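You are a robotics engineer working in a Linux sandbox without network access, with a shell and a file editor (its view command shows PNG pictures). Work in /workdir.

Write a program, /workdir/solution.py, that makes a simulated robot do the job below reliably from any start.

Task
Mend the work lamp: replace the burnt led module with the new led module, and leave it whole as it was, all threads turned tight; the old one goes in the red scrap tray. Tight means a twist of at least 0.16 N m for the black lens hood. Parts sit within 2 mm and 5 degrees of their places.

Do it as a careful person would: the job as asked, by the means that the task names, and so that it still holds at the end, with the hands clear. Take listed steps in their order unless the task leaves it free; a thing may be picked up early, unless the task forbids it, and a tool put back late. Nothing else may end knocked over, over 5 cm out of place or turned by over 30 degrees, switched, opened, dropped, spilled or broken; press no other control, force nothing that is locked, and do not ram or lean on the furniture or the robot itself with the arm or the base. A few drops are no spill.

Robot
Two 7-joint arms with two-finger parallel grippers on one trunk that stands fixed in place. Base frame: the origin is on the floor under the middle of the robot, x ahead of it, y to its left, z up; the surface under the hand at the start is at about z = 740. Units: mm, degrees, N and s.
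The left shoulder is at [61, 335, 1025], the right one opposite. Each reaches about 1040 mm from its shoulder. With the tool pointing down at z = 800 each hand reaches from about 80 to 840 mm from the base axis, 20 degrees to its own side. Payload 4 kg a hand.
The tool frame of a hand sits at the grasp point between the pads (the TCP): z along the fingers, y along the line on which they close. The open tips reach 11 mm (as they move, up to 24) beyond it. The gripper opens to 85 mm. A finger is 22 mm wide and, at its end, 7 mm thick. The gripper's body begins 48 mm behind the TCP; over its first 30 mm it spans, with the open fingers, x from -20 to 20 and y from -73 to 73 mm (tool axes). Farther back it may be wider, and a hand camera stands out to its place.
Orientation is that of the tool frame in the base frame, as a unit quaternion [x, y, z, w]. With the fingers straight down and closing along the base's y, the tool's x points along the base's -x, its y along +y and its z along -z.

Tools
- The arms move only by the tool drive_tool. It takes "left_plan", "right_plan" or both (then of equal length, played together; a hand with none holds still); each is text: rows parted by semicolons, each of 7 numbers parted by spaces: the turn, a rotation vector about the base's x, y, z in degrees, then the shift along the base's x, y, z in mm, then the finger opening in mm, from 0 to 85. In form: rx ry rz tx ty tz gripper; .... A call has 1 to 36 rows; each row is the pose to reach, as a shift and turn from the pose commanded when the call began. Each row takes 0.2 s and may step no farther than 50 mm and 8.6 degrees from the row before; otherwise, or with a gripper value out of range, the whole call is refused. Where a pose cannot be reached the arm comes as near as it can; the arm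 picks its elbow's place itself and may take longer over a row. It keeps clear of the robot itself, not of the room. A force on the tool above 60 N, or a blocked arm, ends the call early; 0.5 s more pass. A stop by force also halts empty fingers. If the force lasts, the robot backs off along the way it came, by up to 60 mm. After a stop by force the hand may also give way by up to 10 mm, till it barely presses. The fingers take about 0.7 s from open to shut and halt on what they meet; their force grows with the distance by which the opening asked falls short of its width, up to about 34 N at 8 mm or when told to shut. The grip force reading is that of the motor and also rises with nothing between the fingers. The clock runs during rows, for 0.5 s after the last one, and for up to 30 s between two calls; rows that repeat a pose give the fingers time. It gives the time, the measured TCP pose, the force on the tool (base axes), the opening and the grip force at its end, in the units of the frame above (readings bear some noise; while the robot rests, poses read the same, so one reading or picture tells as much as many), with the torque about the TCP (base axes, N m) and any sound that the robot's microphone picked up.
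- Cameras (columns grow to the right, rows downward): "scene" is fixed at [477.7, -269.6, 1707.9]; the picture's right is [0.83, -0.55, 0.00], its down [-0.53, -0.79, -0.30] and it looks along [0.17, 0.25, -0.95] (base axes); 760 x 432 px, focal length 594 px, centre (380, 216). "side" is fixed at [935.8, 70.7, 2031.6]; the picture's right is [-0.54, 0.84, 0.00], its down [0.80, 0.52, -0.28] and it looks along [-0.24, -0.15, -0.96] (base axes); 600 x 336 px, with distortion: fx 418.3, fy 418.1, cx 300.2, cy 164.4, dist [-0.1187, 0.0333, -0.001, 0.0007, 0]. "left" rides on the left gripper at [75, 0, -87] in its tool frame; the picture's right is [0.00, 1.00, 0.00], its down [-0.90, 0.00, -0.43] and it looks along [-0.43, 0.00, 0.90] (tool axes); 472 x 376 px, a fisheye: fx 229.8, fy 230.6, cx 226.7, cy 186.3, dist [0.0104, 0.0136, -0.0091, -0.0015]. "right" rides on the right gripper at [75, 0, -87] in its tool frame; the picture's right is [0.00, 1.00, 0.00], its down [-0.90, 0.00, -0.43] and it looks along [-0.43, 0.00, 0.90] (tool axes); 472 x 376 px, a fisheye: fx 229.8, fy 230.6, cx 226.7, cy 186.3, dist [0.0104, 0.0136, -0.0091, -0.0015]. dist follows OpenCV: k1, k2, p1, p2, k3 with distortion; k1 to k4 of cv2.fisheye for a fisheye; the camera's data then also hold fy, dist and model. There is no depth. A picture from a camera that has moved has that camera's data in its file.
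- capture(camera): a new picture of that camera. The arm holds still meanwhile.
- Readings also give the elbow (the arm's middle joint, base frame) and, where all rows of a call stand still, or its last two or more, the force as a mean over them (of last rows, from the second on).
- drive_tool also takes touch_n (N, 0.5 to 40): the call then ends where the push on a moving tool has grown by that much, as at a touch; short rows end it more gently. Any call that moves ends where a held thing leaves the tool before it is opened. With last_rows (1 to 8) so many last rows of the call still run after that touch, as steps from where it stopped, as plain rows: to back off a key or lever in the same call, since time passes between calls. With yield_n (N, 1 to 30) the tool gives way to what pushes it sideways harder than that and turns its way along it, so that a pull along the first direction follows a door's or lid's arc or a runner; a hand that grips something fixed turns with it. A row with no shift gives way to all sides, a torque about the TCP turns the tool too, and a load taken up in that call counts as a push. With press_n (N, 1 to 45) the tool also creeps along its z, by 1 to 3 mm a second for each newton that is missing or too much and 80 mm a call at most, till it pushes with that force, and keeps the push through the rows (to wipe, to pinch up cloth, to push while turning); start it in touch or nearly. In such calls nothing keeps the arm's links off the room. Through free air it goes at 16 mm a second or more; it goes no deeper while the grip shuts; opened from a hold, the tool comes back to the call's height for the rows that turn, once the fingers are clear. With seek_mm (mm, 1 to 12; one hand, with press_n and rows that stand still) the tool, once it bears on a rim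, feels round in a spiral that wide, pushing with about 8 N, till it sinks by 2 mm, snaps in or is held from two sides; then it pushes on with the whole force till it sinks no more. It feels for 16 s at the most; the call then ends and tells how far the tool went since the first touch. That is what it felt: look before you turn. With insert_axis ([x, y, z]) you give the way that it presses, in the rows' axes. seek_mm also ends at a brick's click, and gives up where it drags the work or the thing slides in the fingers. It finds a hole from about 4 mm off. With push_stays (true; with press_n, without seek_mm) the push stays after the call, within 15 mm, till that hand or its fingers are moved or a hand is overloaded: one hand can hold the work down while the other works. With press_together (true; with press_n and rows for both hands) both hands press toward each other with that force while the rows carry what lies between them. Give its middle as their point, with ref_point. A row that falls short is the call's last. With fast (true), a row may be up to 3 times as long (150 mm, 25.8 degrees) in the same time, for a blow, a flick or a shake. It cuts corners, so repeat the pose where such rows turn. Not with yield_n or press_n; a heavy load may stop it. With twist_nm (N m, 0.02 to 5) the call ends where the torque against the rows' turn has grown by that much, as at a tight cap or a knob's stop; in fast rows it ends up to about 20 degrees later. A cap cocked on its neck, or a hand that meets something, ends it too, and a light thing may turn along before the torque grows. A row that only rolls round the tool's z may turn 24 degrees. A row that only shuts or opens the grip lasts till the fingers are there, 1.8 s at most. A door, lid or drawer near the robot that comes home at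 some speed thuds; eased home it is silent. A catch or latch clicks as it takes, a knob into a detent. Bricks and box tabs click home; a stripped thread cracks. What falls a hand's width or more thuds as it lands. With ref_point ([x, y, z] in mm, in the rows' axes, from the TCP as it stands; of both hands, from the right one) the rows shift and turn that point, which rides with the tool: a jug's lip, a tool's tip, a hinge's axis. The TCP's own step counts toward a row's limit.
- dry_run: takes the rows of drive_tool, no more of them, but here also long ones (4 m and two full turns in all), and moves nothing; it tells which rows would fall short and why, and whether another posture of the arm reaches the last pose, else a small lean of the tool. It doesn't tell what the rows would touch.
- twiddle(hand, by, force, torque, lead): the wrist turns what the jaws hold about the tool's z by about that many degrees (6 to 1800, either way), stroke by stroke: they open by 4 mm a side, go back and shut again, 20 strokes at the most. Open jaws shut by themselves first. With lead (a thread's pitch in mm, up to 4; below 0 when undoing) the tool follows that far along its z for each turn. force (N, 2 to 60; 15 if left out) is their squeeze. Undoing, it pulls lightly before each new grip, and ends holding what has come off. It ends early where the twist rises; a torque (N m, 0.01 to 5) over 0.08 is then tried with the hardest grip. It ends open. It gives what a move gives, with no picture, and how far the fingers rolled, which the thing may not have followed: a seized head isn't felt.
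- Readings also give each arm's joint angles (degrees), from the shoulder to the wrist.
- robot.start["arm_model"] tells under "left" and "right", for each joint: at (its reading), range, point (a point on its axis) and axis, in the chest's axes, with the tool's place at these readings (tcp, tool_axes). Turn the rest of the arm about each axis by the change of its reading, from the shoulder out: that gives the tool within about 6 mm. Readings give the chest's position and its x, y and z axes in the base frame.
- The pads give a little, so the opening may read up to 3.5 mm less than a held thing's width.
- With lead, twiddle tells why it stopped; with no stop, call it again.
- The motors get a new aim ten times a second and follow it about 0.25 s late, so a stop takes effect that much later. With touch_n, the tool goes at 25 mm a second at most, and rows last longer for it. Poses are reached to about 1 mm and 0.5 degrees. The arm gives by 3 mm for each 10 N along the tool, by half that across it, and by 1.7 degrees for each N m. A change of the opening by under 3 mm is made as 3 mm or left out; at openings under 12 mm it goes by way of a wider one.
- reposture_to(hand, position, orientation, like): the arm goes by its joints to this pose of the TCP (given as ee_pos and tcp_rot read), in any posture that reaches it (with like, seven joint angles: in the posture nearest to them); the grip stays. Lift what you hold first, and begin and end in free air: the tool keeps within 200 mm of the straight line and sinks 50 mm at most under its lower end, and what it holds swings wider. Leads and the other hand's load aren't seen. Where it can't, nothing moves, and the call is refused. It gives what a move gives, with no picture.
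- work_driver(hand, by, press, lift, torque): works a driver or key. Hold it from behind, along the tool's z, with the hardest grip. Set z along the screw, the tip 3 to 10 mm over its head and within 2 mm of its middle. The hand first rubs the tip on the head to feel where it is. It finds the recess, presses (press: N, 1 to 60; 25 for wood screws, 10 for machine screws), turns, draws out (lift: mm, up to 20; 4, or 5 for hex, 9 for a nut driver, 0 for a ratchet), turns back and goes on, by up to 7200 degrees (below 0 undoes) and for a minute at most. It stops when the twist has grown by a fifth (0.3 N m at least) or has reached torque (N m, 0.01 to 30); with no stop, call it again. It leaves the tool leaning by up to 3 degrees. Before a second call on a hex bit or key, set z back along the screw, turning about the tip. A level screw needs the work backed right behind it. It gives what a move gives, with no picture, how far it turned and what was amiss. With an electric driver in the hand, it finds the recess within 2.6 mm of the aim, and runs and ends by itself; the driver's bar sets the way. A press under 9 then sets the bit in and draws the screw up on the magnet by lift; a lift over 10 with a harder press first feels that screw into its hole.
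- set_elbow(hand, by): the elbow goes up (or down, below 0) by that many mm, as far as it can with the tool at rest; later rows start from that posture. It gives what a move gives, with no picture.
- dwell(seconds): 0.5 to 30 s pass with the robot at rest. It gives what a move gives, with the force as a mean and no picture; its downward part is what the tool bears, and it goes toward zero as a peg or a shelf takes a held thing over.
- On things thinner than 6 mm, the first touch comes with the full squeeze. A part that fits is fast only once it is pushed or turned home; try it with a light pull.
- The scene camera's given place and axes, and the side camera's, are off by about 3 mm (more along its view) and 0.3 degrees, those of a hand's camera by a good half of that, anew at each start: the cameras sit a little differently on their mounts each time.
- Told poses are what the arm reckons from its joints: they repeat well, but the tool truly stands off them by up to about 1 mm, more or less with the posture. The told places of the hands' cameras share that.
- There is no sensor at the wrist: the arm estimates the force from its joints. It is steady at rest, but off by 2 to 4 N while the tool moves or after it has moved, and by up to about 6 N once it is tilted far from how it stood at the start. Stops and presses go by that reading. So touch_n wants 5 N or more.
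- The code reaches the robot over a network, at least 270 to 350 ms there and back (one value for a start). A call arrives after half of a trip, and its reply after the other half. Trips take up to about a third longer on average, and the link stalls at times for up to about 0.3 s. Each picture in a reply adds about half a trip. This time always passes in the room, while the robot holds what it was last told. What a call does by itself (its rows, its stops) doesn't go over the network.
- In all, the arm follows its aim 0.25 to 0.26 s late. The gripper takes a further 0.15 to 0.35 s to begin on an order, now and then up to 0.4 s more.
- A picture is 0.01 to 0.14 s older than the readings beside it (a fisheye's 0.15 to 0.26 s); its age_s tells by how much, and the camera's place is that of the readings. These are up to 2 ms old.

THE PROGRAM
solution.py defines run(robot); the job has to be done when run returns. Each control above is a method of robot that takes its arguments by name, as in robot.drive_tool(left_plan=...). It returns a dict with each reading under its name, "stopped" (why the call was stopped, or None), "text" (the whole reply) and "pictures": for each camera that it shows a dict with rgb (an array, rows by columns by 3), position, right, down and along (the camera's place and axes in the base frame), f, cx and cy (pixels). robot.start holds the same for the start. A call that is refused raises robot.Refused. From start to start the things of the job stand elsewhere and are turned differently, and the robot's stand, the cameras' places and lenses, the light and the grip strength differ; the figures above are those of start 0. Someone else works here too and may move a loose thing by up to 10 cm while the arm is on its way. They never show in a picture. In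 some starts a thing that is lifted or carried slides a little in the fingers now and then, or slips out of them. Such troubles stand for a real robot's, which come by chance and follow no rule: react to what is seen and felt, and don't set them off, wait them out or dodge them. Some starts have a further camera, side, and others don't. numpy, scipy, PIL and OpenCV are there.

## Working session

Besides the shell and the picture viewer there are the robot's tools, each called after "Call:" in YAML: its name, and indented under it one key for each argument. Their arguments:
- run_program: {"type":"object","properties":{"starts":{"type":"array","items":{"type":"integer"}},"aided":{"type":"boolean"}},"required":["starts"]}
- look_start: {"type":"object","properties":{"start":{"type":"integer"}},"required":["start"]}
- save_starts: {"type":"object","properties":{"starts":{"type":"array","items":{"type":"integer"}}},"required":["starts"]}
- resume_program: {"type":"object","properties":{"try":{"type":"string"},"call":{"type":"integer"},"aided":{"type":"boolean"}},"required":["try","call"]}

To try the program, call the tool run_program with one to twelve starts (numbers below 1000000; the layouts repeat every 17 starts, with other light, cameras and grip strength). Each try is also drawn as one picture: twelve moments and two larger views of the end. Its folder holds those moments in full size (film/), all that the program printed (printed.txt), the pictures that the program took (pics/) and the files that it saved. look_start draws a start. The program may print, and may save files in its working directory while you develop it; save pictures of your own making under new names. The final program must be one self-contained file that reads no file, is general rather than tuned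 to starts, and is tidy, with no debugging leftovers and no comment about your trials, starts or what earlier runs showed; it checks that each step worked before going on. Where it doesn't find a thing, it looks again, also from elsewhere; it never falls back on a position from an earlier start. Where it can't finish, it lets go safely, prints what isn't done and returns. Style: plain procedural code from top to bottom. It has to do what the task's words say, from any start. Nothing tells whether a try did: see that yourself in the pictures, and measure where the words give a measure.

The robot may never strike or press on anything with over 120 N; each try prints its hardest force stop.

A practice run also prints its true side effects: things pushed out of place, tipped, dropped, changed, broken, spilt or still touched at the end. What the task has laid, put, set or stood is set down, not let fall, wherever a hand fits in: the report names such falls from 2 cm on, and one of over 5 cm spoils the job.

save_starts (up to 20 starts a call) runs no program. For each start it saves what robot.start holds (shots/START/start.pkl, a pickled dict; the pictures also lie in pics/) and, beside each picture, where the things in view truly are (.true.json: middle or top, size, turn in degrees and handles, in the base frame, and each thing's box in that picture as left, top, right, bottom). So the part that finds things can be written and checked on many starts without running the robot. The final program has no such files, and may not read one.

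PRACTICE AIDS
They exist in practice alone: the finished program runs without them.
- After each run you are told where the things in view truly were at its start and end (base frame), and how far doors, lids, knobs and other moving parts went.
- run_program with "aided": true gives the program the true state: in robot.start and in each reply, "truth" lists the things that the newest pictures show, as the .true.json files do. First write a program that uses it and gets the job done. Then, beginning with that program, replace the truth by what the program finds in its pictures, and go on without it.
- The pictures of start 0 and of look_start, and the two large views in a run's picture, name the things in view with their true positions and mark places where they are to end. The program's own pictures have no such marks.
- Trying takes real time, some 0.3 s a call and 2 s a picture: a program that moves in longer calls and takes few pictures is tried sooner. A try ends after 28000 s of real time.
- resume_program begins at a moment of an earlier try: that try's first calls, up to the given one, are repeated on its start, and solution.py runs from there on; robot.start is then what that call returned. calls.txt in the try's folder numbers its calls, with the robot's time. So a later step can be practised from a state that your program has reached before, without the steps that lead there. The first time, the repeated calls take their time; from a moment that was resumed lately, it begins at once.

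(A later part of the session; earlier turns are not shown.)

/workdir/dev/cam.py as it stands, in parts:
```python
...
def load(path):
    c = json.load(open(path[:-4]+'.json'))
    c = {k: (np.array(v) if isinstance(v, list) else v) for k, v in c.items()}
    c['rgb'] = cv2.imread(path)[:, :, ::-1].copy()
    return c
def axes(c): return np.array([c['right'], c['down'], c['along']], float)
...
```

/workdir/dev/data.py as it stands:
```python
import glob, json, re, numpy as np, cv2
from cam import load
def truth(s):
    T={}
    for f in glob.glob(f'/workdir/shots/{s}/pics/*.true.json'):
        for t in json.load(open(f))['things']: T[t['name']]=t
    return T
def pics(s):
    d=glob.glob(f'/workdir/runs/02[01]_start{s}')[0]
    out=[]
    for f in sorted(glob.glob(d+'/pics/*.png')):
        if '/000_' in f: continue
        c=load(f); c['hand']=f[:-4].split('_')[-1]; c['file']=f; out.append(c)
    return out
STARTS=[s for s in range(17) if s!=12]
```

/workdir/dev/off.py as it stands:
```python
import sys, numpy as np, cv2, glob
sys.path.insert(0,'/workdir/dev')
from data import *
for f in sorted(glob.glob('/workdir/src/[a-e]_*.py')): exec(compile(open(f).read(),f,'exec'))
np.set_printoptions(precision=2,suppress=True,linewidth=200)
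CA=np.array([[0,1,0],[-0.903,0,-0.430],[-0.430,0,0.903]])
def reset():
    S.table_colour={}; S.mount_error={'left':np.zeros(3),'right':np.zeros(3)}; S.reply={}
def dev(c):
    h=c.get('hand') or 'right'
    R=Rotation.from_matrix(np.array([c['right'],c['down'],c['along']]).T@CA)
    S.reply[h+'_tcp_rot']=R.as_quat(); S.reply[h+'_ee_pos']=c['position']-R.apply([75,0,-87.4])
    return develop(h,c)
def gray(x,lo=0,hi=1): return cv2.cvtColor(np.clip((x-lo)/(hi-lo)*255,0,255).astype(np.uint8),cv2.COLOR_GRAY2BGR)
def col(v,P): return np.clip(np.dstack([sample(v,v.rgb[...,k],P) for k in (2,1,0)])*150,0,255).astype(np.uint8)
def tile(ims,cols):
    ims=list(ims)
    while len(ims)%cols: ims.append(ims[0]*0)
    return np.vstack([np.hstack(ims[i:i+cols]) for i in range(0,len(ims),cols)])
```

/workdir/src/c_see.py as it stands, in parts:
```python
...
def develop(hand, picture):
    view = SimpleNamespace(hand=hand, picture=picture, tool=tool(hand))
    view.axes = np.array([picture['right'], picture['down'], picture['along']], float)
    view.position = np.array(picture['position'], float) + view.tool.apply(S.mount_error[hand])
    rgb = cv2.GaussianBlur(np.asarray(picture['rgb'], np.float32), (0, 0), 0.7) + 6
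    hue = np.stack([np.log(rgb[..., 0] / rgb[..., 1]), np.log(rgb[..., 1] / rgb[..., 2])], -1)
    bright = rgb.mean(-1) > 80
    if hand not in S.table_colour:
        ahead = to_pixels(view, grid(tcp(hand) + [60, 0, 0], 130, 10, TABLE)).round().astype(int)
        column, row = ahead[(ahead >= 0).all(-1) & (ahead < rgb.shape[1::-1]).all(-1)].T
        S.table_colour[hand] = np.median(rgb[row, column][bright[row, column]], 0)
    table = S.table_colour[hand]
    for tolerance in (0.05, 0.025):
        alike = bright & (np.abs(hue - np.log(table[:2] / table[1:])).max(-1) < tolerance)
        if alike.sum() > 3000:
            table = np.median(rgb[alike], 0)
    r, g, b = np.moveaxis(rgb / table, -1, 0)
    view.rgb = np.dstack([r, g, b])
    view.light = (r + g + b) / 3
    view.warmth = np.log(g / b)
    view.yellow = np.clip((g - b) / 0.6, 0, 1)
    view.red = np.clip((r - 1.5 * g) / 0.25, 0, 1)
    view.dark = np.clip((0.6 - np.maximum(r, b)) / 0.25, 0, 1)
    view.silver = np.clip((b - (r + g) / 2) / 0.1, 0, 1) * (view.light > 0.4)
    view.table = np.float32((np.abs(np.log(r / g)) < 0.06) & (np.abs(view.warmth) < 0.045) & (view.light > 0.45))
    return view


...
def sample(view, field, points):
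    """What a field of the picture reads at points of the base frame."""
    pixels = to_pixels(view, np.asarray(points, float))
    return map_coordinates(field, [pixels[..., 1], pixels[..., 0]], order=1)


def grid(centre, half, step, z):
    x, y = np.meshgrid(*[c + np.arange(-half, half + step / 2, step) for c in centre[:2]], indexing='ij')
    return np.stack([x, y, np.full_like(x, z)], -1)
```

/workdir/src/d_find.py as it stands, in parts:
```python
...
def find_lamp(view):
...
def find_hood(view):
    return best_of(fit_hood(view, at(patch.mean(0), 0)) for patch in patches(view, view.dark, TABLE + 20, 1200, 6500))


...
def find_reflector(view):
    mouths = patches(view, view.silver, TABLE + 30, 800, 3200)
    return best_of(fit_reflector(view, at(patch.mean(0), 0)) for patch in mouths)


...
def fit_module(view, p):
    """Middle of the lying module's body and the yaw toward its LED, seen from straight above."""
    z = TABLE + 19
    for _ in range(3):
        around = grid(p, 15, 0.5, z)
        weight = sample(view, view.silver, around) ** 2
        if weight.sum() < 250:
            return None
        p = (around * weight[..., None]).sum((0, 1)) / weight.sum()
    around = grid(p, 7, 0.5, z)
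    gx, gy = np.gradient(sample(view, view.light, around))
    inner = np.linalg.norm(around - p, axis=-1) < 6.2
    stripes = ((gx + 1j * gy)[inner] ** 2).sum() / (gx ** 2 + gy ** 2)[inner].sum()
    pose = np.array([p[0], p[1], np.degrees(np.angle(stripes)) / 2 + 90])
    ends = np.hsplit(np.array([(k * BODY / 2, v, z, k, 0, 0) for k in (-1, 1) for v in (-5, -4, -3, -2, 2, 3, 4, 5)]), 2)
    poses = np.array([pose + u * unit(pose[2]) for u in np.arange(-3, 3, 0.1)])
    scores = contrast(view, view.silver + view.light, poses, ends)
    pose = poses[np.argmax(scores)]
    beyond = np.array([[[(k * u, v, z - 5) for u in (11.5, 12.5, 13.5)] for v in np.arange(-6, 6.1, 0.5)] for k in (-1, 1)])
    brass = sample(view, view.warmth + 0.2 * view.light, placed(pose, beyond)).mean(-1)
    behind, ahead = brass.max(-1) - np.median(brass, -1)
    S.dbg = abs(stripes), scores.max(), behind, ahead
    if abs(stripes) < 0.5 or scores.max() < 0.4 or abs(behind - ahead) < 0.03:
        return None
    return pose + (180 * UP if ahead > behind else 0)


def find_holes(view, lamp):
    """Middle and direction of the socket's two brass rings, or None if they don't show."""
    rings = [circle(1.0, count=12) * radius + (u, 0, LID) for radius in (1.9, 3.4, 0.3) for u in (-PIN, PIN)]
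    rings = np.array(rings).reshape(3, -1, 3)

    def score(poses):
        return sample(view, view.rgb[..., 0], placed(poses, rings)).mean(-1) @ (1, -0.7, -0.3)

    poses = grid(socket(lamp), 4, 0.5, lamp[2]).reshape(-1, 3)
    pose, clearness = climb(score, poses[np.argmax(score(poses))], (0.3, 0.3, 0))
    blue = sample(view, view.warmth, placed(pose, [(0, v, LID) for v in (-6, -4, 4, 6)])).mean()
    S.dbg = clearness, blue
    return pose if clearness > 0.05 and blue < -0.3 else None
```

View /workdir/dev/m.png

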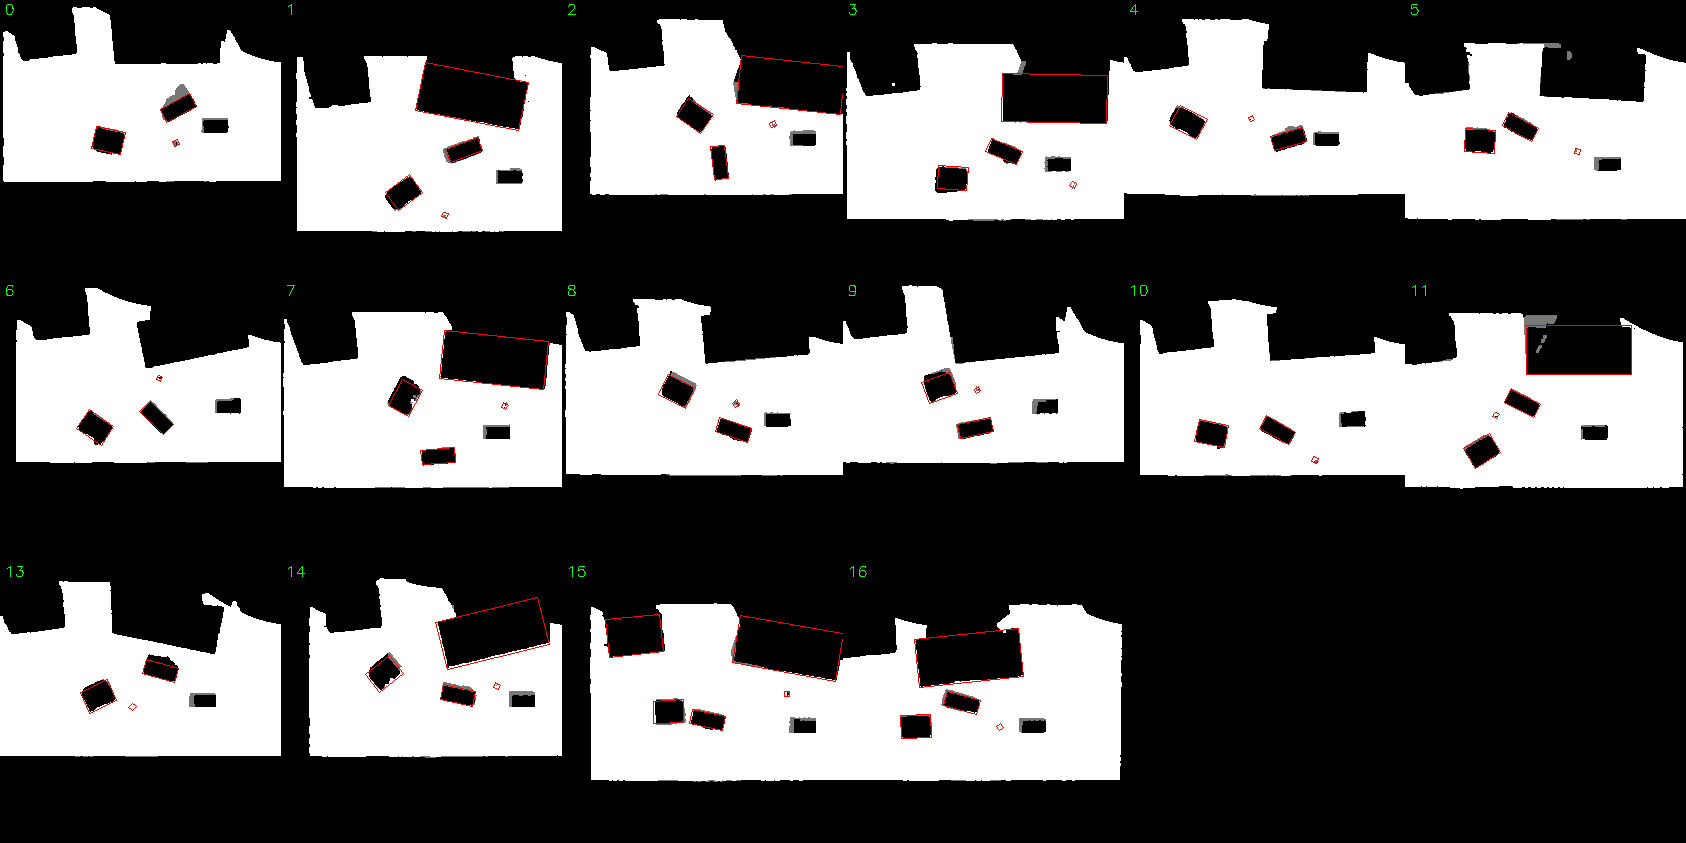

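```bash
cd /workdir/dev; python -c "
from data import *
seen=set()
for s in range(57):
    for n,t in truth(s).items():
        k=(n,tuple(t['size']))
        if k not in seen: seen.add(k); print(s,n,t['size'],t.get('foot_top_z'))
"; cd ..; cat runs/005_start12/printed.txt | cut -c1-300 | tail -50; cat runs/018_start12/printed.txt | cut -c1-260 | tail -50
```

```text
0 yellow lamp body [134.0, 58.0, 50.0] [740.0, 790.0]
0 reflector [44.0, 44.0, 30.0] [782.0, 812.0]
0 lens [44.0, 44.0, 25.0] [806.0, 831.0]
0 new led module [20.0, 20.0, 25.0] [740.0, 760.0]
0 black lens hood [58.0, 58.0, 37.0] [782.0, 819.0]
0 burnt led module [20.0, 20.0, 25.0] [776.0, 801.0]
0 scrap tray [108.0, 78.0] None
0 red scrap tray [120.0, 90.0, 28.0] [740.0, 768.0]
1 work lamp leaflet [420.0, 193.0, 265.0] [740.0, 1005.0]
15 returns carton [220.0, 150.0, 110.0] [740.0, 850.0]
 t 160.9 right [ 400.5 -159.5  789.9] ypr [90.   0.   0.2] F [1.0, 0.6, 0.5] T [0.05, 0.12, -0.16] w 57.9 gf 30.7 stop None
  stopped right stopped in row 7 (right hand): the force on the tool changed by as much as was asked; the commanded pose now lies on the row's line, as far along as the tool got
hood down t 163.2 right [ 401.  -158.9  770.1] ypr [90.   0.   0.2] F [0.1, 2.4, 1.5] T [-0.11, -0.16, -0.06] w 57.9 gf 30.3 stop stopped in row 7 (right hand): the force on the tool changed by as much as was asked; the commanded pose now lies on the row's line, as far along as the tool got
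clock: 163.2
left_ee_pos: [502.9, 47.0, 764.1]
left_tcp_rot: [-0.609, 0.613, -0.354, -0.357]
left_force: [-0.4, 3.6, 0.4]
left_torque: [-0.21, 0.06, -0.06]
left_gripper_width: 57.9
left_grip_force: 30.5
left_joint angles: [-21.1, 69.6, -34.7, 103.6, -58.7, 33.0, 151.7]
left_elbow: [424.9, 477.1, 1175.1]
right_ee_pos: [401.0, -158.9, 770.1]
right_tcp_rot: [-0.707, 0.707, 0.001, -0.001]
right_force: [0.1, 2.4, 1.5]
right_torque: [-0.11, -0.16, -0.06]
right_gripper_width: 57.9
right_grip_force: 30.3
right_joint angles: [37.4, 36.7, 15.4, 119.1, -20.7, 26.9, -96.4]
right_elbow: [264.2, -180.9, 1361.2]
right joints allow a turn about the tool's z of: [120.0, -360.0]
chest position: [-0.0, 0.0, 1024.9]
chest axes: [[1.0, 0.0, 0.0], [0.0, 1.0, 0.0], [0.0, 0.0, 1.0]]
stopped in row 7 (right hand): the force on the tool changed by as much as was asked; the commanded pose now lies on the row's line, as far along as the tool got
 t 173.2 right [501.5 -35.  818.2] ypr [90.  -0.1  0.1] F [1.9, 1.4, 0.5] T [0.0, 0.22, -0.13] w 60.0 gf 0.0 stop None
reflector t 176.3 right [501.7 -34.7 818.4] ypr [90.  -0.1  0.1] F [2.4, 1.5, 0.1] T [-0.07, 0.33, -0.25] w 44.0 gf 17.9 stop None
 t 178.4 right [502.2 -35.  825.8] ypr [90.   0.   0.2] F [1.9, 0.9, -1.4] T [-0.06, 0.21, -0.28] w 44.0 gf 17.9 stop None
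 t 180.4 right [502.2 -35.1 866.5] ypr [90.  -0.1  0.1] F [0.1, 0.9, -2.4] T [-0.05, -0.01, -0.14] w 44.0 gf 18.4 stop None
 t 184.9 right [ 400.2 -290.4  789.4] ypr [90.   0.   0.2] F [1.8, 0.0, 0.4] T [0.13, 0.22, -0.12] w 44.0 gf 18.3 stop None
  stopped right stopped in row 6 (right hand): the force on the tool changed by as much as was asked; the commanded pose now lies on the row's line, as far along as the tool got
reflector down t 186.9 right [ 400.6 -290.3  776.1] ypr [90.  0.  0.] F [-0.6, 0.4, 0.1] T [-0.02, -0.21, -0.06] w 44.0 gf 18.4 stop stopped in row 6 (right hand): the force on the tool changed by as much as was asked; the commanded pose now lies on the row's line, as far along as the tool got
 t 199.2 right [501.3 -34.8 813.2] ypr [90.   0.1  0.1] F [0.6, 0.9, 3.3] T [-0.07, 0.04, -0.13] w 36.0 gf 0.0 stop None
module t 201.8 right [501.9 -34.9 813.9] ypr [90.   0.1 -0.1] F [1.2, 0.7, 3.0] T [0.03, 0.03, -0.19] w 20.0 gf 30.8 stop None
 t 203.8 right [501.4 -35.3 813.9] ypr [90.   0.1  0.2] F [0.8, 0.4, -0.2] T [-0.04, 0.01, -0.17] w 20.0 gf 30.5 stop None
 t 203.8 left [502.4  47.8 763.9] ypr [89.6 60.4  0.2] F [-1.0, 5.3, 0.4] T [-0.05, -0.15, -0.38] w 57.9 gf 30.7 stop None
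 t 204.8 right [501.6 -35.6 815. ] ypr [90.   0.2  0.1] F [1.5, 0.1, -3.8] T [-0.17, -0.06, -0.16] w 20.0 gf 30.5 stop None
 t 204.8 left [502.7  47.4 764.6] ypr [89.5 60.7  0.1] F [-0.2, 4.2, 1.1] T [-0.43, -0.05, -0.46] w 57.9 gf 31.1 stop None
 t 205.8 right [501.7 -35.5 816.7] ypr [89.8  0.2  0.1] F [1.3, -0.1, -7.2] T [-0.15, -0.05, -0.14] w 20.0 gf 30.5 stop None
 t 205.8 left [503.   47.4 765.5] ypr [89.6 61.1  0.2] F [-0.3, 4.1, 3.4] T [-0.62, -0.03, -0.43] w 57.9 gf 30.8 stop None
 t 206.9 right [501.7 -35.4 817.3] ypr [90.   0.2  0.1] F [2.0, 0.0, -8.9] T [-0.18, 0.05, -0.22] w 20.0 gf 30.7 stop None
 t 206.9 left [503.2  47.3 766.2] ypr [89.6 61.3  0.2] F [-0.5, 3.2, 3.9] T [-0.72, -0.04, -0.45] w 57.9 gf 30.6 stop None
 t 207.9 right [501.  -35.2 819.8] ypr [90.   0.2  0.1] F [3.0, -0.5, -9.8] T [0.01, 0.13, -0.29] w 20.0 gf 30.9 stop None
 t 207.9 left [502.7  46.9 766.7] ypr [89.4 61.5  0.1] F [-1.4, 3.0, 5.5] T [-0.73, -0.13, -0.44] w 57.9 gf 30.8 stop None
 t 208.9 right [501.3 -35.2 821.7] ypr [90.   0.2  0.1] F [3.0, -0.5, -10.4] T [0.14, 0.21, -0.25] w 20.0 gf 30.9 stop None
 t 208.9 left [502.4  46.6 766.9] ypr [89.3 61.6 -0. ] F [-1.1, 2.8, 6.9] T [-0.62, -0.12, -0.41] w 57.9 gf 30.3 stop None
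 t 210.1 right [501.5 -35.  823.6] ypr [90.   0.2  0.1] F [3.0, 0.8, -10.7] T [0.07, 0.31, -0.25] w 20.0 gf 30.6 stop None
 t 210.1 left [502.5  46.2 767.2] ypr [89.3 61.6 -0. ] F [-1.1, 2.2, 6.2] T [-0.78, -0.1, -0.36] w 57.9 gf 31.1 stop None
 t 211.1 right [501.8 -34.7 825.1] ypr [90.   0.2  0.1] F [3.0, 1.3, -11.4] T [0.15, 0.29, -0.22] w 20.0 gf 30.6 stop None
 t 211.1 left [502.4  45.9 767.6] ypr [89.3 61.7  0. ] F [-1.2, 1.8, 6.9] T [-0.79, -0.11, -0.34] w 57.9 gf 31.0 stop None
  stopped right stopped in row 5 (right hand): the held thing left the tool; the commanded pose is now the measured one
    [('reflector', [502.0, -33.0, 797.0], -91.0, 0), ('lens', [502.0, -33.0, 819.0], -91.0, 0)]
 t 422.4 right [ 401.2 -158.9  767.4] ypr [90.1  0.2  0.1] F [0.9, 0.8, 1.0] T [0.18, 0.06, -0.07] w 57.9 gf 30.9 stop None
 t 429.6 right [503.6 -32.6 823.2] ypr [90.   0.1 -0.1] F [2.4, 1.2, 0.5] T [0.04, 0.43, -0.29] w 57.9 gf 30.2 stop None
    [('reflector', [502.0, -32.0, 797.0], -91.0, 0), ('lens', [502.0, -32.0, 819.0], -91.0, 0), ('black len', [503.0, -33.0, 815.0], 90.0, 0)]
['the right tool went since the first touch: [-3.1, -1.9, -3.3]', 'stopped in row 2 (right hand): it sank and bears again, or is held from two sides; the commanded pose is now the measured one']
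 t 443.1 right [500.8 -34.  814. ] ypr [89.7 -0.2  0.2] F [1.2, 1.5, 1.6] T [0.01, 0.07, -0.14] w 57.9 gf 30.4 stop stopped in row 2 (right hand): it sank and bears again, or is held from two sides; the commanded pose is now the measured one
    [('reflector', [501.0, -34.0, 797.0], -91.0, 0), ('lens', [501.0, -34.0, 819.0], -90.0, 0), ('black len', [501.0, -34.0, 805.0], 90.0, 0)]
6, 1.8, 1.1]
left_mean force: [-0.42, 2.05, 0.92]
left_torque: [0.04, 0.03, -0.27]
left_gripper_width: 57.9
left_grip_force: 29.5
left_joint angles: [-24.7, 71.9, -41.2, 104.2, -49.4, 26.7, 144.2]
left_elbow: [419.2, 503.0, 1159.0]
right_ee_pos: [500.6, -33.4, 811.3]
right_tcp_rot: [-0.174, 0.985, -0.001, 0.003]
right_force: [0.8, -0.4, -0.7]
right_mean force: [0.71, -0.63, -0.52]
right_torque: [0.19, 0.03, -0.02]
right_gripper_width: 72.0
right_grip_force: 0.1
right_joint angles: [57.7, 49.5, 42.1, 88.2, -37.4, 56.8, -164.7]
right_elbow: [237.9, -60.9, 1295.1]
chest position: [0.1, -0.0, 1025.0]
chest axes: [[1.0, 0.0, 0.0], [0.0, 1.0, 0.0], [0.0, 0.0, 1.0]]
fingers rolled: 790.0
strokes: 5
 t 506.5 right [500.6 -33.4 811.3] ypr [20.  -0.3 -0.2] F [0.8, -0.4, -0.7] T [0.19, 0.03, -0.02] w 72.0 gf 0.1 stop None
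    [('reflector', [501.0, -34.0, 797.0], -91.0, 0), ('lens', [500.0, -34.0, 819.0], -90.0, 0), ('black len', [500.0, -34.0, 802.0], 20.0, 0), ('yellow la', [501.0, 0.0, 765.0], -90.0, 0)]
rque: [0.03, 0.13, -0.61]
left_gripper_width: 57.9
left_grip_force: 30.5
left_joint angles: [-24.7, 72.0, -41.3, 104.2, -49.3, 26.7, 144.2]
left_elbow: [419.2, 503.0, 1159.0]
right_ee_pos: [499.6, -33.5, 811.5]
right_tcp_rot: [0.944, -0.329, 0.0, 0.003]
right_force: [-0.5, 0.3, 1.1]
right_mean force: [-0.81, 0.17, 1.35]
right_torque: [0.13, -0.11, -0.13]
right_gripper_width: 72.3
right_grip_force: 0.1
right_joint angles: [40.7, 44.4, 11.5, 86.8, -10.2, 50.1, -64.3]
right_elbow: [286.9, -142.1, 1324.8]
chest position: [0.1, -0.0, 1025.0]
chest axes: [[1.0, 0.0, 0.0], [0.0, 1.0, 0.0], [0.0, 0.0, 1.0]]
fingers rolled: 270.0
strokes: 4
stopped: the twist at the wrist rose to the torque asked for
 t 548.8 right [499.6 -33.5 811.5] ypr [1.416e+02 1.000e-01 3.000e-01] F [-0.5, 0.3, 1.1] T [0.13, -0.11, -0.13] w 72.3 gf 0.1 stop the twist at the wrist rose to the torque asked for
    [('reflector', [501.0, -34.0, 797.0], -91.0, 0), ('lens', [500.0, -34.0, 819.0], -90.0, 0), ('black len', [500.0, -34.0, 801.0], 89.0, 0), ('yellow la', [500.0, 0.0, 765.0], -91.0, 0)]
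```

```bash
cd /workdir; cp -r src dev/src_ctx2; cat > src/a_head.py <<'E'
"""Mend the work lamp: open it, swap its LED module, scrap the old one and close it tight.

The right hand works from above; the left one holds the lamp, pulls the old module and turns
the new one upright.  Everything is found with the two hand cameras.  Units: mm, degrees, N.
"""
import itertools
from types import SimpleNamespace

import cv2
import numpy as np
from scipy import ndimage
from scipy.spatial.transform import Rotation

TABLE = 740.0
LID = TABLE + 42                            # top of the lamp's case and floor of its socket
TRAY_RIM = TABLE + 28
SOCKET, SWITCH = 34.0, -38.0                # from the lamp's middle, along it
BODY, PIN = 17.0, 5.0                       # a module's length, and how far its pins are off its axis
SIZE = {'lamp': (134, 58, 91), 'tray': (120, 90, 28), 'hood': (58, 58, 37), 'reflector': (44, 44, 49),
        'new module': (25, 20, 20), 'old module': (25, 20, 20)}

SHOULDER = {'left': np.array([61.0, 335.0, 1025.0]), 'right': np.array([61.0, -335.0, 1025.0])}
OTHER = {'left': 'right', 'right': 'left'}
REST = {'left': (430, 400, 1010), 'right': (430, -400, 1010)}
LOOKOUTS = {'left': [(580, 130, 1010), REST['left']], 'right': [(580, -140, 1010), REST['right']]}
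HANDOVER = np.array([540.0, -20.0, 920.0])
CAMERA = np.array([75.0, 0.0, -87.0])       # in the tool frame, like the next two
WRIST = np.array([0.0, 0.0, -310.0])
HULL = np.array([(x * i, y * j, z) for x, y, z in ((20, 73, -48), (50, 50, -140), (70, 70, -310))
                 for i in (-1, 0, 1) for j in (-1, 0, 1)] + [(95, -25, -70), (95, 25, -70)], float)
FINGERTIP, PAD = 23.8, 16.5                 # from the TCP to the fingers' ends, and to where they pinch
REACH = 722.0                               # shoulder to wrist
TRAVEL = 875.0                              # height at which a hand clears everything on the table
DOWN = Rotation.from_quat([0, 1, 0, 0])
UP = np.array([0.0, 0.0, 1.0])

S = SimpleNamespace()                       # what the program knows at the moment


class Trouble(Exception):
    """A step could not be done."""

E
cat > src/b_motion.py <<'E'

# ---------------------------------------------------------------- geometry

def unit(yaw):
    return np.array([np.cos(np.radians(yaw)), np.sin(np.radians(yaw)), 0.0])


def bearing(v):
    return float(np.degrees(np.arctan2(v[1], v[0])))


def wrap(angle, middle=0.0, period=360.0):
    return (angle - middle + period / 2) % period - period / 2 + middle


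def at(p, z):
    return np.array([p[0], p[1], z], float)


def apart(p, q):
    return np.linalg.norm(np.asarray(p)[..., :2] - np.asarray(q)[..., :2], axis=-1)


def placed(pose, points):
    """Points of a thing that stands at pose (x, y, yaw), in the base frame; also for many poses."""
    points = np.asarray(points, float)
    pose = np.asarray(pose, float)
    x, y, yaw = np.moveaxis(pose, -1, 0).reshape((3,) + pose.shape[:-1] + (1,) * (points.ndim - 1))
    u, v, z = np.moveaxis(points, -1, 0)
    c, s = np.cos(np.radians(yaw)), np.sin(np.radians(yaw))
    return np.stack([x + c * u - s * v, y + s * u + c * v, z + 0 * x], -1)


def grid(centre, half, step, z):
    x, y = np.meshgrid(*[c + np.arange(-half, half + step / 2, step) for c in centre[:2]], indexing='ij')
    return np.stack([x, y, np.full_like(x, z)], -1)


def socket(lamp, z=LID):
    return placed(lamp, (SOCKET, 0, z))


def attitude(yaw, tilt=0.0, side=0.0):
    """At yaw 0 the camera faces the robot; tilt leans the hand toward its camera, side across."""
    return Rotation.from_euler('ZYX', [yaw, -tilt, side], degrees=True) * DOWN


def midway(hand, p):
    """The yaw at which the wrist of a hand at p is in the middle of its travel."""
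    return bearing(at(p, 0) - SHOULDER[hand]) + 180


def stretch(hand, p, angles):
    return np.linalg.norm(p + attitude(*angles).apply(WRIST) - SHOULDER[hand], axis=-1)


def leaning(hand, p, yaw):
    """Angles of a downward hand over p that leans toward its shoulder as far as reach demands."""
    across = np.radians(yaw - midway(hand, p))
    for lean in range(0, 27, 2):
        angles = (yaw, -lean * np.cos(across), lean * np.sin(across))
        if stretch(hand, at(p, TRAVEL), angles) < REACH:
            break
    return angles


# ---------------------------------------------------------------- moving

def tcp(hand):
    return np.array(S.reply[hand + '_ee_pos'], float)


def tool(hand):
    return Rotation.from_quat(S.reply[hand + '_tcp_rot'])


def width(hand):
    return S.reply[hand + '_gripper_width']


def holds(hand, name):
    return abs(width(hand) - SIZE[name][1]) < 3.5


def call(control, **arguments):
    S.reply = getattr(S.robot, control)(**arguments)
    return S.reply


def take_bearings(hand):
    """Go on from the pose in which the hand really is."""
    S.aim[hand] = tcp(hand), tool(hand)
    if tool(hand).apply(UP)[2] < -0.995:
        roll = S.reply[hand + '_joint angles'][6] * (1 if hand == 'right' else -1)
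        yaw, tilt, side = (tool(hand) * DOWN.inv()).as_euler('ZYX', degrees=True)
        S.angles[hand] = np.array([wrap(yaw, midway(hand, tcp(hand)) + roll), -tilt, side])


def check_load(hand):
    name = S.load[hand]
    if name and not holds(hand, name):
        S.load[hand] = None
        S.place[name] = at(tcp(hand), S.angles[hand][0] + 180)
        raise Trouble('the %s slipped out of the %s hand' % (name, hand))


def drive(hand, p, angles=None, step=40.0, **options):
    """Move in a straight line; returns why the hand stopped short, or None."""
    p0, a0 = S.aim[hand][0], S.angles[hand]
    a1 = a0 if angles is None else np.append(angles, [0.0, 0.0])[:3]
    count = int(max(np.linalg.norm(p - p0) / step, np.abs(a1 - a0).sum() / 7.5)) + 1
    for first in range(0, count, 20):
        origin, turned = S.aim[hand]
        rows = []
        for share in np.arange(first + 1, min(first + 20, count) + 1) / count:
            S.angles[hand] = a0 + (a1 - a0) * share
            S.aim[hand] = p0 + (p - p0) * share, attitude(*S.angles[hand])
            turn = (S.aim[hand][1] * turned.inv()).as_rotvec(degrees=True)
            rows.append(' '.join('%.3f' % v for v in (*turn, *(S.aim[hand][0] - origin), S.opening[hand])))
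        stopped = call('drive_tool', **{hand + '_plan': ';'.join(rows)}, **options)['stopped']
        if stopped:
            take_bearings(hand)
        check_load(hand)
        if stopped:
            return stopped
    return None


def move(hand, p, angles=None, opening=None, within=1.5, step=40.0):
    """Move through free air and make sure that the hand got there."""
    p = np.array(p, float)
    angles = np.append(S.angles[hand] if angles is None else angles, [0.0, 0.0])[:3]
    if opening is not None:
        S.opening[hand] = opening
    for _ in range(5):
        stopped = drive(hand, p, angles, step)
        if stopped and 'left the tool' not in stopped:
            raise Trouble('the %s hand was stopped on its way: %s' % (hand, stopped))
        miss = np.linalg.norm(tcp(hand) - p)
        skew = np.degrees((tool(hand) * attitude(*angles).inv()).magnitude())
        if miss < within and skew < max(0.3, 0.5 * within):
            return
        take_bearings(hand)
    if miss > 3 + within or skew > 3:
        raise Trouble('the %s hand does not reach %s' % (hand, np.round(p)))


def stand(hand, rows=1, **options):
    """Rows that stand still, to grip or to press."""
    return call('drive_tool', **{hand + '_plan': ';'.join(['0 0 0 0 0 0 %.1f' % S.opening[hand]] * rows)}, **options)


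def press(hand, force, rows=2, **options):
    text = stand(hand, rows, press_n=force, **options)['text']
    take_bearings(hand)
    check_load(hand)
    return text


def grip(hand, opening):
    S.opening[hand], S.load[hand] = opening, None
    stand(hand)


def grasp(hand, name):
    """Close on a thing; the thin reflector gets a lighter grip."""
    opened = S.opening[hand]
    grip(hand, 38 if name == 'reflector' else 0)
    if not holds(hand, name):
        grip(hand, opened)
        raise Trouble('the %s hand did not get hold of the %s' % (hand, name))


def carry(hand, name):
    """From now on that hand answers for the thing."""
    S.load[hand] = name
    S.place.pop(name, None)


def rise(hand, z=TRAVEL):
    if tcp(hand)[2] < z - 4:
        move(hand, at(S.aim[hand][0], z), within=4)


def travel(hand, p, angles=None, opening=None, within=1.5):
    """Up, across and down to p."""
    rise(hand)
    if p[2] < TRAVEL - 2:
        move(hand, at(p, TRAVEL), angles, opening, within=4)
    move(hand, p, angles, opening, within)


def rest(hand):
    if hand == 'left' and S.holding:
        grip('left', 85)
        S.holding = False
    if np.linalg.norm(tcp(hand) - REST[hand]) > 20:
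        travel(hand, REST[hand], (90,), within=4)


def touch(hand, p, force=7.0):
    """Go slowly toward p; True if the hand met something on the way."""
    return drive(hand, np.array(p, float), step=4.0, touch_n=force) is not None


def reach_down(hand, p):
    """Lower the open hand round a thing."""
    if touch(hand, p, 8) and tcp(hand)[2] > p[2] + 2.5:
        raise Trouble('the %s hand met something on its way down' % hand)
    if np.linalg.norm(tcp(hand) - p) > 1:
        move(hand, p, within=1)

E
python - <<'E'
import re
s=open('/workdir/src/c_see.py').read()
s=s[:s.index('def grid(')].rstrip()+'\n'
s=s.replace('return map_coordinates','return ndimage.map_coordinates')
open('/workdir/src/c_see.py','w').write(s)
E
cat > src/e_plan.py <<'E'


# ---------------------------------------------------------------- room on the table

AREA = grid((600, 0), 560, 4, TABLE)


def chart(view):
    """Note where the picture shows bare table."""
    near = apart(AREA, view.position) < 1.8 * (view.position[2] - TABLE)
    S.bare |= ndimage.binary_opening(near & (sample(view, view.table, AREA) > 0.6), np.ones((3, 3)))


def covered(name, margin):
    x, y, yaw = S.place[name]
    along, across = (np.abs((AREA - (x, y, 0)) @ unit(yaw + turn)) for turn in (0, 90))
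    return (along < SIZE[name][0] / 2 + margin) & (across < SIZE[name][1] / 2 + margin)


def relief(without=None):
    """Heights over the table; what is unknown counts as low at its edge and tall farther in."""
    unknown = ~S.bare
    behind = np.cumsum(S.bare, 0) > 0
    heights = unknown * 30 + behind * 6 * np.maximum(ndimage.distance_transform_edt(unknown) - 3, 0)
    for name in S.place:
        if name != without:
            heights = np.maximum(heights, covered(name, 2) * SIZE[name][2])
    return ndimage.maximum_filter(heights, 5)


def read_map(values, points):
    cells = np.round((np.asarray(points) - AREA[0, 0])[..., :2] / 4).astype(int).clip(0, len(AREA) - 1)
    return values[cells[..., 0], cells[..., 1]]


def room(heights, points):
    """How far points are from everything that stands on the table, and from its edge."""
    return read_map(4 * ndimage.distance_transform_edt(heights == 0) + 8, points)


def fits(hand, p, angles, heights, opening=85.0, reserve=0.0):
    """Whether the hand can come down to p (one or many) without touching anything."""
    tips = [(x, k * y, FINGERTIP) for x in (-11, 11) for y in (opening / 2, opening / 2 + 12) for k in (-1, 1)]
    points = p[..., None, :] + attitude(*angles).apply(np.vstack([HULL, tips]))
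    below = read_map(heights, points)
    free = ((below == 0) | (points[..., 2] > TABLE + below)).all(-1)
    return free & (np.maximum(stretch(hand, p, angles), stretch(hand, p * (1, 1, 0) + TRAVEL * UP, angles)) < REACH - reserve)


def switch_end(lamp):
    """TCP and angles of the left hand that holds the lamp."""
    return placed(lamp, (-48, 0, TABLE + 24)), (wrap(lamp[..., 2].mean() + 180, 90), -60)


def hood_end(lamp):
    """TCP and angles of the right hand that holds the lamp down."""
    return placed(lamp, (47, 0, TABLE + 27)), (wrap(lamp[..., 2].mean() + 180, 90), 32)


def workable(lamps, heights, reserve=0.0):
    """Whether both hands can do their parts at lamps of one yaw."""
    return ((abs(wrap(lamps[..., 2], -90) + 90) < 30 - reserve / 2)
            & (room(heights, placed(lamps, [(u, 0, 0) for u in range(-75, 76, 25)])).min(-1) > 45 + reserve)
            & fits('left', *switch_end(lamps), heights, reserve=15 + reserve)
            & fits('right', *hood_end(lamps), heights, reserve=15 + reserve)
            & fits('right', socket(lamps, LID + 27), (0,), heights, reserve=15 + reserve))


def work_pose():
    """The nearest pose of the lamp that is well workable."""
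    lamp, heights = S.place['lamp'], relief('lamp')
    choices = []
    for yaw in np.unique(np.clip(wrap(lamp[2], -90) + np.arange(-30, 31, 10), -110, -70)):
        lamps = grid(lamp, 240, 12, yaw).reshape(-1, 3)
        choices += list(lamps[workable(lamps, heights, 12)])
    if not choices:
        raise Trouble('there is no room to work on the lamp')
    return min(choices, key=lambda pose: apart(pose, lamp) + abs(wrap(pose[2] - lamp[2])))


def free_spot(name, hands, near, heights):
    """The best place to set a thing down: roomy, in reach, out of the hands' way at the lamp."""
    spots = AREA[::3, ::3].reshape(-1, 3)
    lane = placed(S.place['lamp'], [(u, 0, 0) for u in range(-200 if S.holding else -75, 101, 25)])
    cost = apart(spots, near) + 8 * np.maximum(0, 85 - room(heights, spots))
    cost += 8 * np.maximum(0, 125 - apart(spots[:, None], lane).min(-1))
    cost += 1e4 * (room(heights, spots) < SIZE[name][0] / 2 + 25) + 1e4 * (spots[:, 0] < 330)
    for hand in hands:
        cost += 1e4 * (stretch(hand, spots + (TRAVEL - TABLE) * UP, (0,)) > REACH - 25)
    if cost.min() >= 1e4:
        raise Trouble('there is no room for the ' + name)
    return spots[np.argmin(cost)]
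E
cat > dev/p6.py <<'E'
from off import *
import time
ims=[]
for s in STARTS:
    reset(); T=truth(s); S.bare=np.zeros(AREA.shape[:2],bool); S.holding=True
    for k,c in enumerate(pics(s)[:6]): chart(dev(c))
    P=lambda n: at(T[n]['centre'],T[n]['yaw'])
    S.place={'lamp':P('yellow lamp body'),'tray':P('red scrap tray'),'new module':P('new led module')}
    S.bare|=covered('lamp',22)|covered('tray',15)
    t0=time.time(); home=S.place['lamp']; H=relief('lamp'); ok=workable(home,H)
    why=[fits('left',*switch_end(home),H,reserve=15),fits('right',*hood_end(home),H,reserve=15),fits('right',socket(home,809),(0,),H,reserve=15),room(H,placed(home,[(u,0,0) for u in range(-75,76,25)])).min()]
    if not ok: S.place['lamp']=work_pose()
    for n in ('hood','reflector'):
        S.place[n]=at(free_spot(n,['right'],placed(S.place['lamp'],(80,-130,0)),relief()),0)
    print(s,ok,why,home,S.place['lamp']-home,S.place['hood'],S.place['reflector'],round(time.time()-t0,2))
    im=cv2.cvtColor(np.clip(255-2*relief(),0,255).astype(np.uint8)[::-1,::-1].copy(),cv2.COLOR_GRAY2BGR)
    cv2.putText(im,str(s),(4,14),0,0.5,(0,255,0),1)
    Q=placed(home,[(67,29,0),(67,-29,0),(-67,-29,0),(-67,29,0)])
    cv2.polylines(im,[np.int32([(560-Q[:,1])/4,(1160-Q[:,0])/4]).T],True,(0,0,255),1)
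    ims.append(im)
cv2.imwrite('m.png',tile(ims,6))
E
cd dev; python p6.py
```

```text
0 False [np.True_, np.False_, np.False_, np.float64(85.6659513557904)] [ 729. -153.  -62.] [-24.  36. -20.] [ 544. -248.    0.] [ 544. -368.    0.] 0.07
1 True [np.True_, np.True_, np.True_, np.float64(80.99315036357864)] [ 560. -172.  -69.] [0. 0. 0.] [ 436. -212.    0.] [ 340. -308.    0.] 0.04
2 False [np.False_, np.True_, np.True_, np.float64(56.0)] [ 510.  -70. -174.] [ 0.  0. 64.] [ 472. -296.    0.] [ 604. -176.    0.] 0.05
3 True [np.True_, np.True_, np.True_, np.float64(92.0)] [ 555.  -85. -113.] [0. 0. 0.] [ 400. -104.    0.] [ 388. -224.    0.] 0.04
4 False [np.True_, np.False_, np.True_, np.float64(32.0)] [604. -98. -74.] [ 0. 24.  4.] [ 496. -188.    0.] [ 484. -308.    0.] 0.08
5 False [np.False_, np.True_, np.False_, np.float64(59.22499389946279)] [ 652.   99. -118.] [-12. -36.  10.] [496.  28.   0.] [376.  28.   0.] 0.07
6 False [np.False_, np.True_, np.True_, np.float64(109.9803902718557)] [ 612.  -67. -135.] [ 0.  0. 25.] [520.  28.   0.] [ 520. -272.    0.] 0.06
7 True [np.True_, np.True_, np.True_, np.float64(120.0)] [459. -69. -85.] [0. 0. 0.] [ 424. -296.    0.] [ 592. -152.    0.] 0.04
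8 True [np.True_, np.True_, np.True_, np.float64(69.05735008989498)] [ 564. -126. -108.] [0. 0. 0.] [472.  -8.   0.] [ 472. -332.    0.] 0.04
9 True [np.True_, np.True_, np.True_, np.float64(124.0)] [572.  31. -79.] [0. 0. 0.] [ 520. -176.    0.] [ 532. -296.    0.] 0.04
10 True [np.True_, np.True_, np.True_, np.float64(101.38094023943002)] [ 563.  -55. -119.] [0. 0. 0.] [472.  40.   0.] [ 472. -308.    0.] 0.04
11 False [np.False_, np.True_, np.False_, np.float64(76.0)] [ 671.   91. -117.] [-36. -36.   7.] [484.  28.   0.] [460. -92.   0.] 0.07
13 False [np.False_, np.False_, np.False_, np.float64(48.19950248448356)] [ 725.  -82. -105.] [-24.   0.  10.] [ 568. -128.    0.] [ 496. -236.    0.] 0.08
14 True [np.True_, np.True_, np.True_, np.float64(77.9714227381436)] [ 626. -148. -102.] [0. 0. 0.] [ 484. -200.    0.] [484. -80.   0.] 0.04
15 False [np.True_, np.True_, np.True_, np.float64(20.0)] [ 529.  -22. -102.] [  0. -36.  -8.] [376. -92.   0.] [376.  28.   0.] 0.09
16 False [np.False_, np.True_, np.True_, np.float64(58.59644256269407)] [ 597.   84. -106.] [ 0.  0. 20.] [460.  28.   0.] [388. -80.   0.] 0.08
```

View /workdir/dev/m.png

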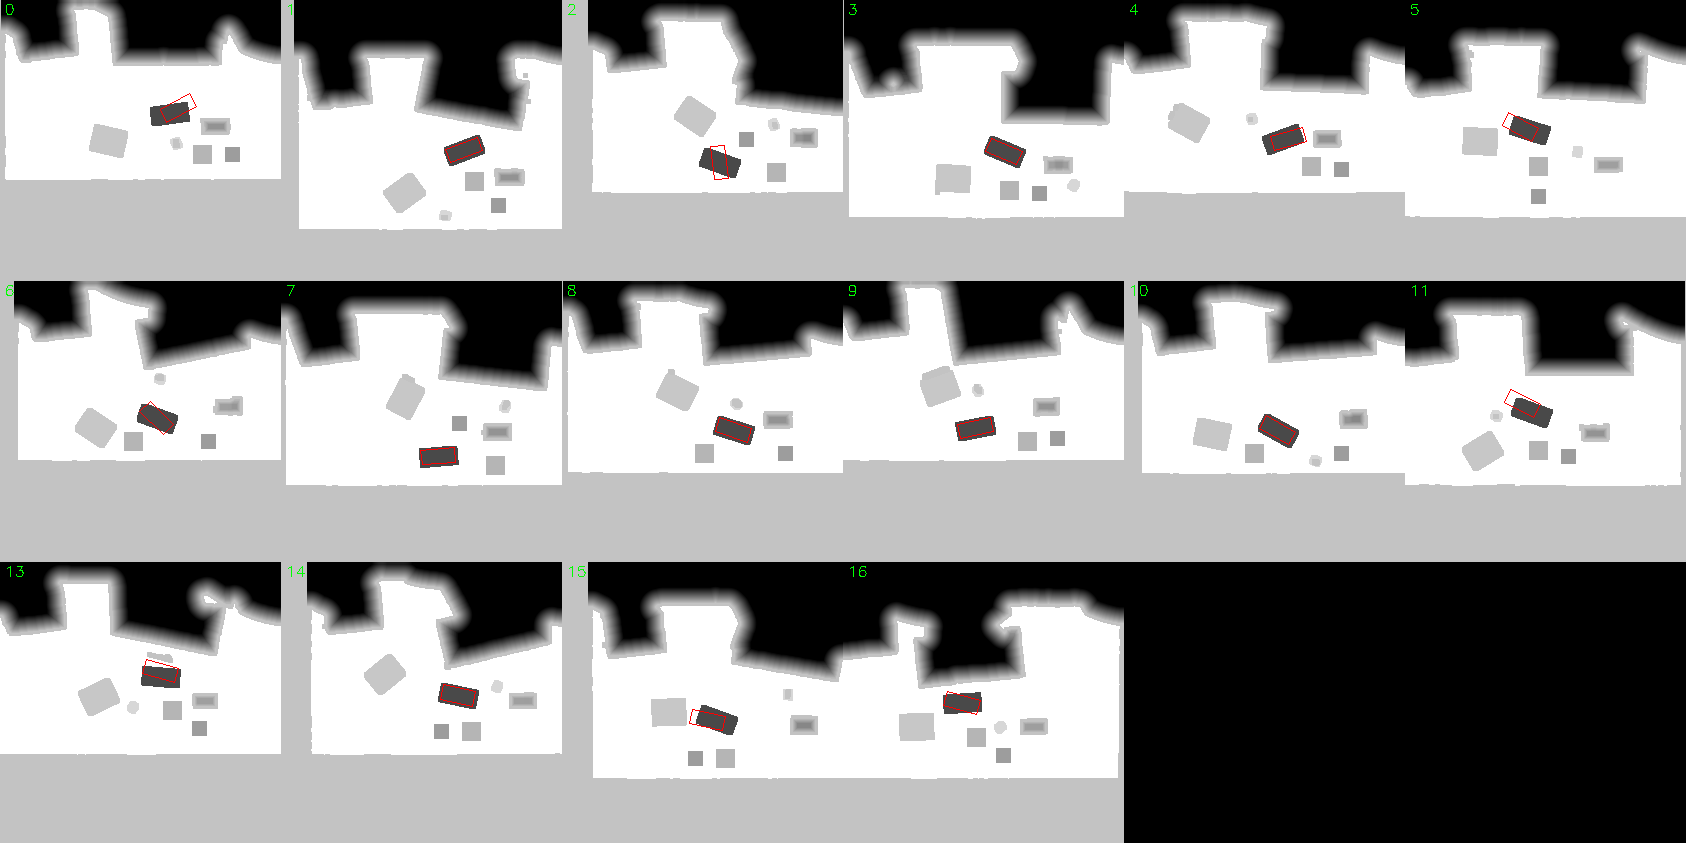

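```bash
cd /workdir; python - <<'E'
s=open('/workdir/src/e_plan.py').read()
s=s[:s.index('def free_spot')]+'''def free_spot(name, hands, near):
    """The best place to set a thing down: roomy, in reach, out of the hands' way at the lamp."""
    spots = AREA[::3, ::3].reshape(-1, 3)
    space = room(relief(), spots)
    cost = apart(spots, near) + 8 * np.maximum(0, 85 - space) + 1e4 * (space < SIZE[name][0] / 2 + 25)
    for first, last, berth in ((-75, 100, 125), (-300, -75, 175 * S.holding)):
        lane = placed(S.place['lamp'], [(u, 0, 0) for u in range(first, last + 1, 25)])
        cost += 8 * np.maximum(0, berth - apart(spots[:, None], lane).min(-1))
    for hand in hands:
        cost += 1e4 * (stretch(hand, spots + (TRAVEL - TABLE) * UP, (0,)) > REACH - 25)
    cost += 1e4 * (spots[:, 0] < 330)
    if cost.min() >= 1e4:
        raise Trouble('there is no room for the ' + name)
    return spots[np.argmin(cost)]
'''
open('/workdir/src/e_plan.py','w').write(s)
s=open('/workdir/src/d_find.py').read()
s=s.replace("    S.dbg = abs(stripes), scores.max(), behind, ahead\n","").replace("    S.dbg = clearness, blue\n","")
s+='''

def fit_pins(shots):
    """Offset, turn and depth of the pins under the right hand, from views at several of its yaws."""
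    strokes = [(u, 0, -depth) for u in (-PIN, PIN) for depth in (-1.5, 1.2, 3.0, 4.8, 7.5)]
    weights = np.array([-1, 1, 1, 1, -1] * 2) / 6 / len(shots)

    def score(guesses):
        total = 0
        for view, pose, z in shots:
            right = view.axes[0]
            points = placed(pose, placed(guesses[..., :3], strokes))
            points += guesses[..., None, 3:4] * right + (z - guesses[..., None, 4:]) * UP
            ridge = sum(k * sample(view, view.brass, points + v * right) for k, v in ((1, 0), (-0.5, -1.7), (-0.5, 1.7)))
            total = total + ridge @ weights
        return total

    guesses = np.array(list(itertools.product(np.arange(-6, 6.1, 1), (0,), range(0, 180, 10),
                                              np.arange(-5, 5.1, 1), np.arange(24, 45, 2))), float)
    fits = [climb(score, guess, (0.4, 0.4, 4, 0.4, 0.8)) for guess in guesses[np.argsort(-score(guesses))[:3]]]
    guess, clearness = max(fits, key=lambda fit: fit[1])
    return (guess[:3], guess[4] + 6) if clearness > 0.08 else None
'''
open('/workdir/src/d_find.py','w').write(s)
s=open('/workdir/src/c_see.py').read()
s=s.replace("    view.yellow =","    view.brass = np.log(r / b)\n    view.yellow =")
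open('/workdir/src/c_see.py','w').write(s)
E
cat > dev/p7.py <<'E'
from off import *
import time
reset()
c=load('/workdir/runs/009_start12/pics/131_right.png'); c['hand']='left'; dev(c)
shots=[]
for n,y in ((198,90),(201,135),(203,180),(205,225)):
    c=load(f'/workdir/runs/013_start12/pics/{n}_left.png'); c['hand']='left'; shots.append((dev(c),(540.3,-37,y),957.4))
oc=climb
def climb(*a):
    r=oc(*a); print(r); return r
t0=time.time(); print(fit_pins(shots),time.time()-t0)
print(fit_pins(shots[:2]),fit_pins(shots[2:]))
cv2.imwrite('m.png',np.hstack([cv2.resize(gray(s[0].brass[200:300,190:270],-0.4,0.6),None,fx=4,fy=4) for s in shots]))
climb=oc
reset()
for n in (131,134,136):
    c=load(glob.glob(f'/workdir/runs/009_start12/pics/{n}_*.png')[0]); v=dev(c); l=find_lamp(v); print(v.position,l,socket(l) if l is not None else '',find_holes(v,l) if l is not None else '')
for f in sorted(glob.glob('/workdir/runs/018_start12/pics/*_right.png')):
    c=load(f); v=dev(c); print(f[-13:],v.position,find_hood(v),find_reflector(v),find_lamp(v))
E
cd dev; python p7.py
```

```text
(array([-0.67, -0.06, 11.38]), np.float64(35.7125)) 0.5812182426452637
(array([-0.79, -0.5 , 13.  ]), np.float64(35.70625)) (array([-1.22,  0.13, 11.28]), np.float64(35.825))
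[501.8 -92.5 925. ] [502.62  -1.41 -90.48] [502.33 -35.4  782.  ] [502.18 -34.67 -90.48]
[502.1 -82.4 907.3] [502.29  -1.14 -90.52] [501.99 -35.14 782.  ] [501.95 -34.53 -90.52]
[ 502.  -110.9  898.9] [502.54   0.57 -90.45] [502.28 -33.42 782.  ] [502.2  -33.   -90.45]
235_right.png [ 399.5 -365.5  958.3] None [ 400.52 -289.73    0.  ] None
237_right.png [ 398.8 -364.5  897. ] None [ 399.83 -289.2     0.  ] None
239_right.png [ 399.9 -366.6  863.9] None [ 399.47 -287.67    0.  ] None
241_right.png [ 399.7 -366.   863.9] None [ 399.22 -287.18    0.  ] None
245_right.png [ 503.2 -108.1  963.1] [ 400.93 -160.8     0.  ] None None
247_right.png [ 503.8 -108.3  918.4] [ 399.79 -161.1     0.  ] None None
253_right.png [ 500.8 -112.   964.6] [ 400.5  -161.07    0.  ] [509.21 -15.08   0.  ] [503.44   0.24 -90.02]
256_right.png [ 400.3 -234.6  957. ] None None None
258_right.png [ 401.3 -234.5  897.1] [ 400.85 -160.08    0.  ] None None
260_right.png [ 401.6 -234.5  854.9] [ 400.51 -158.61    0.  ] None None
263_right.png [ 401.5 -234.3  854.9] None None None
266_right.png [ 503.4 -107.5  963. ] None None None
268_right.png [ 503.6 -108.3  911.2] None None None
```

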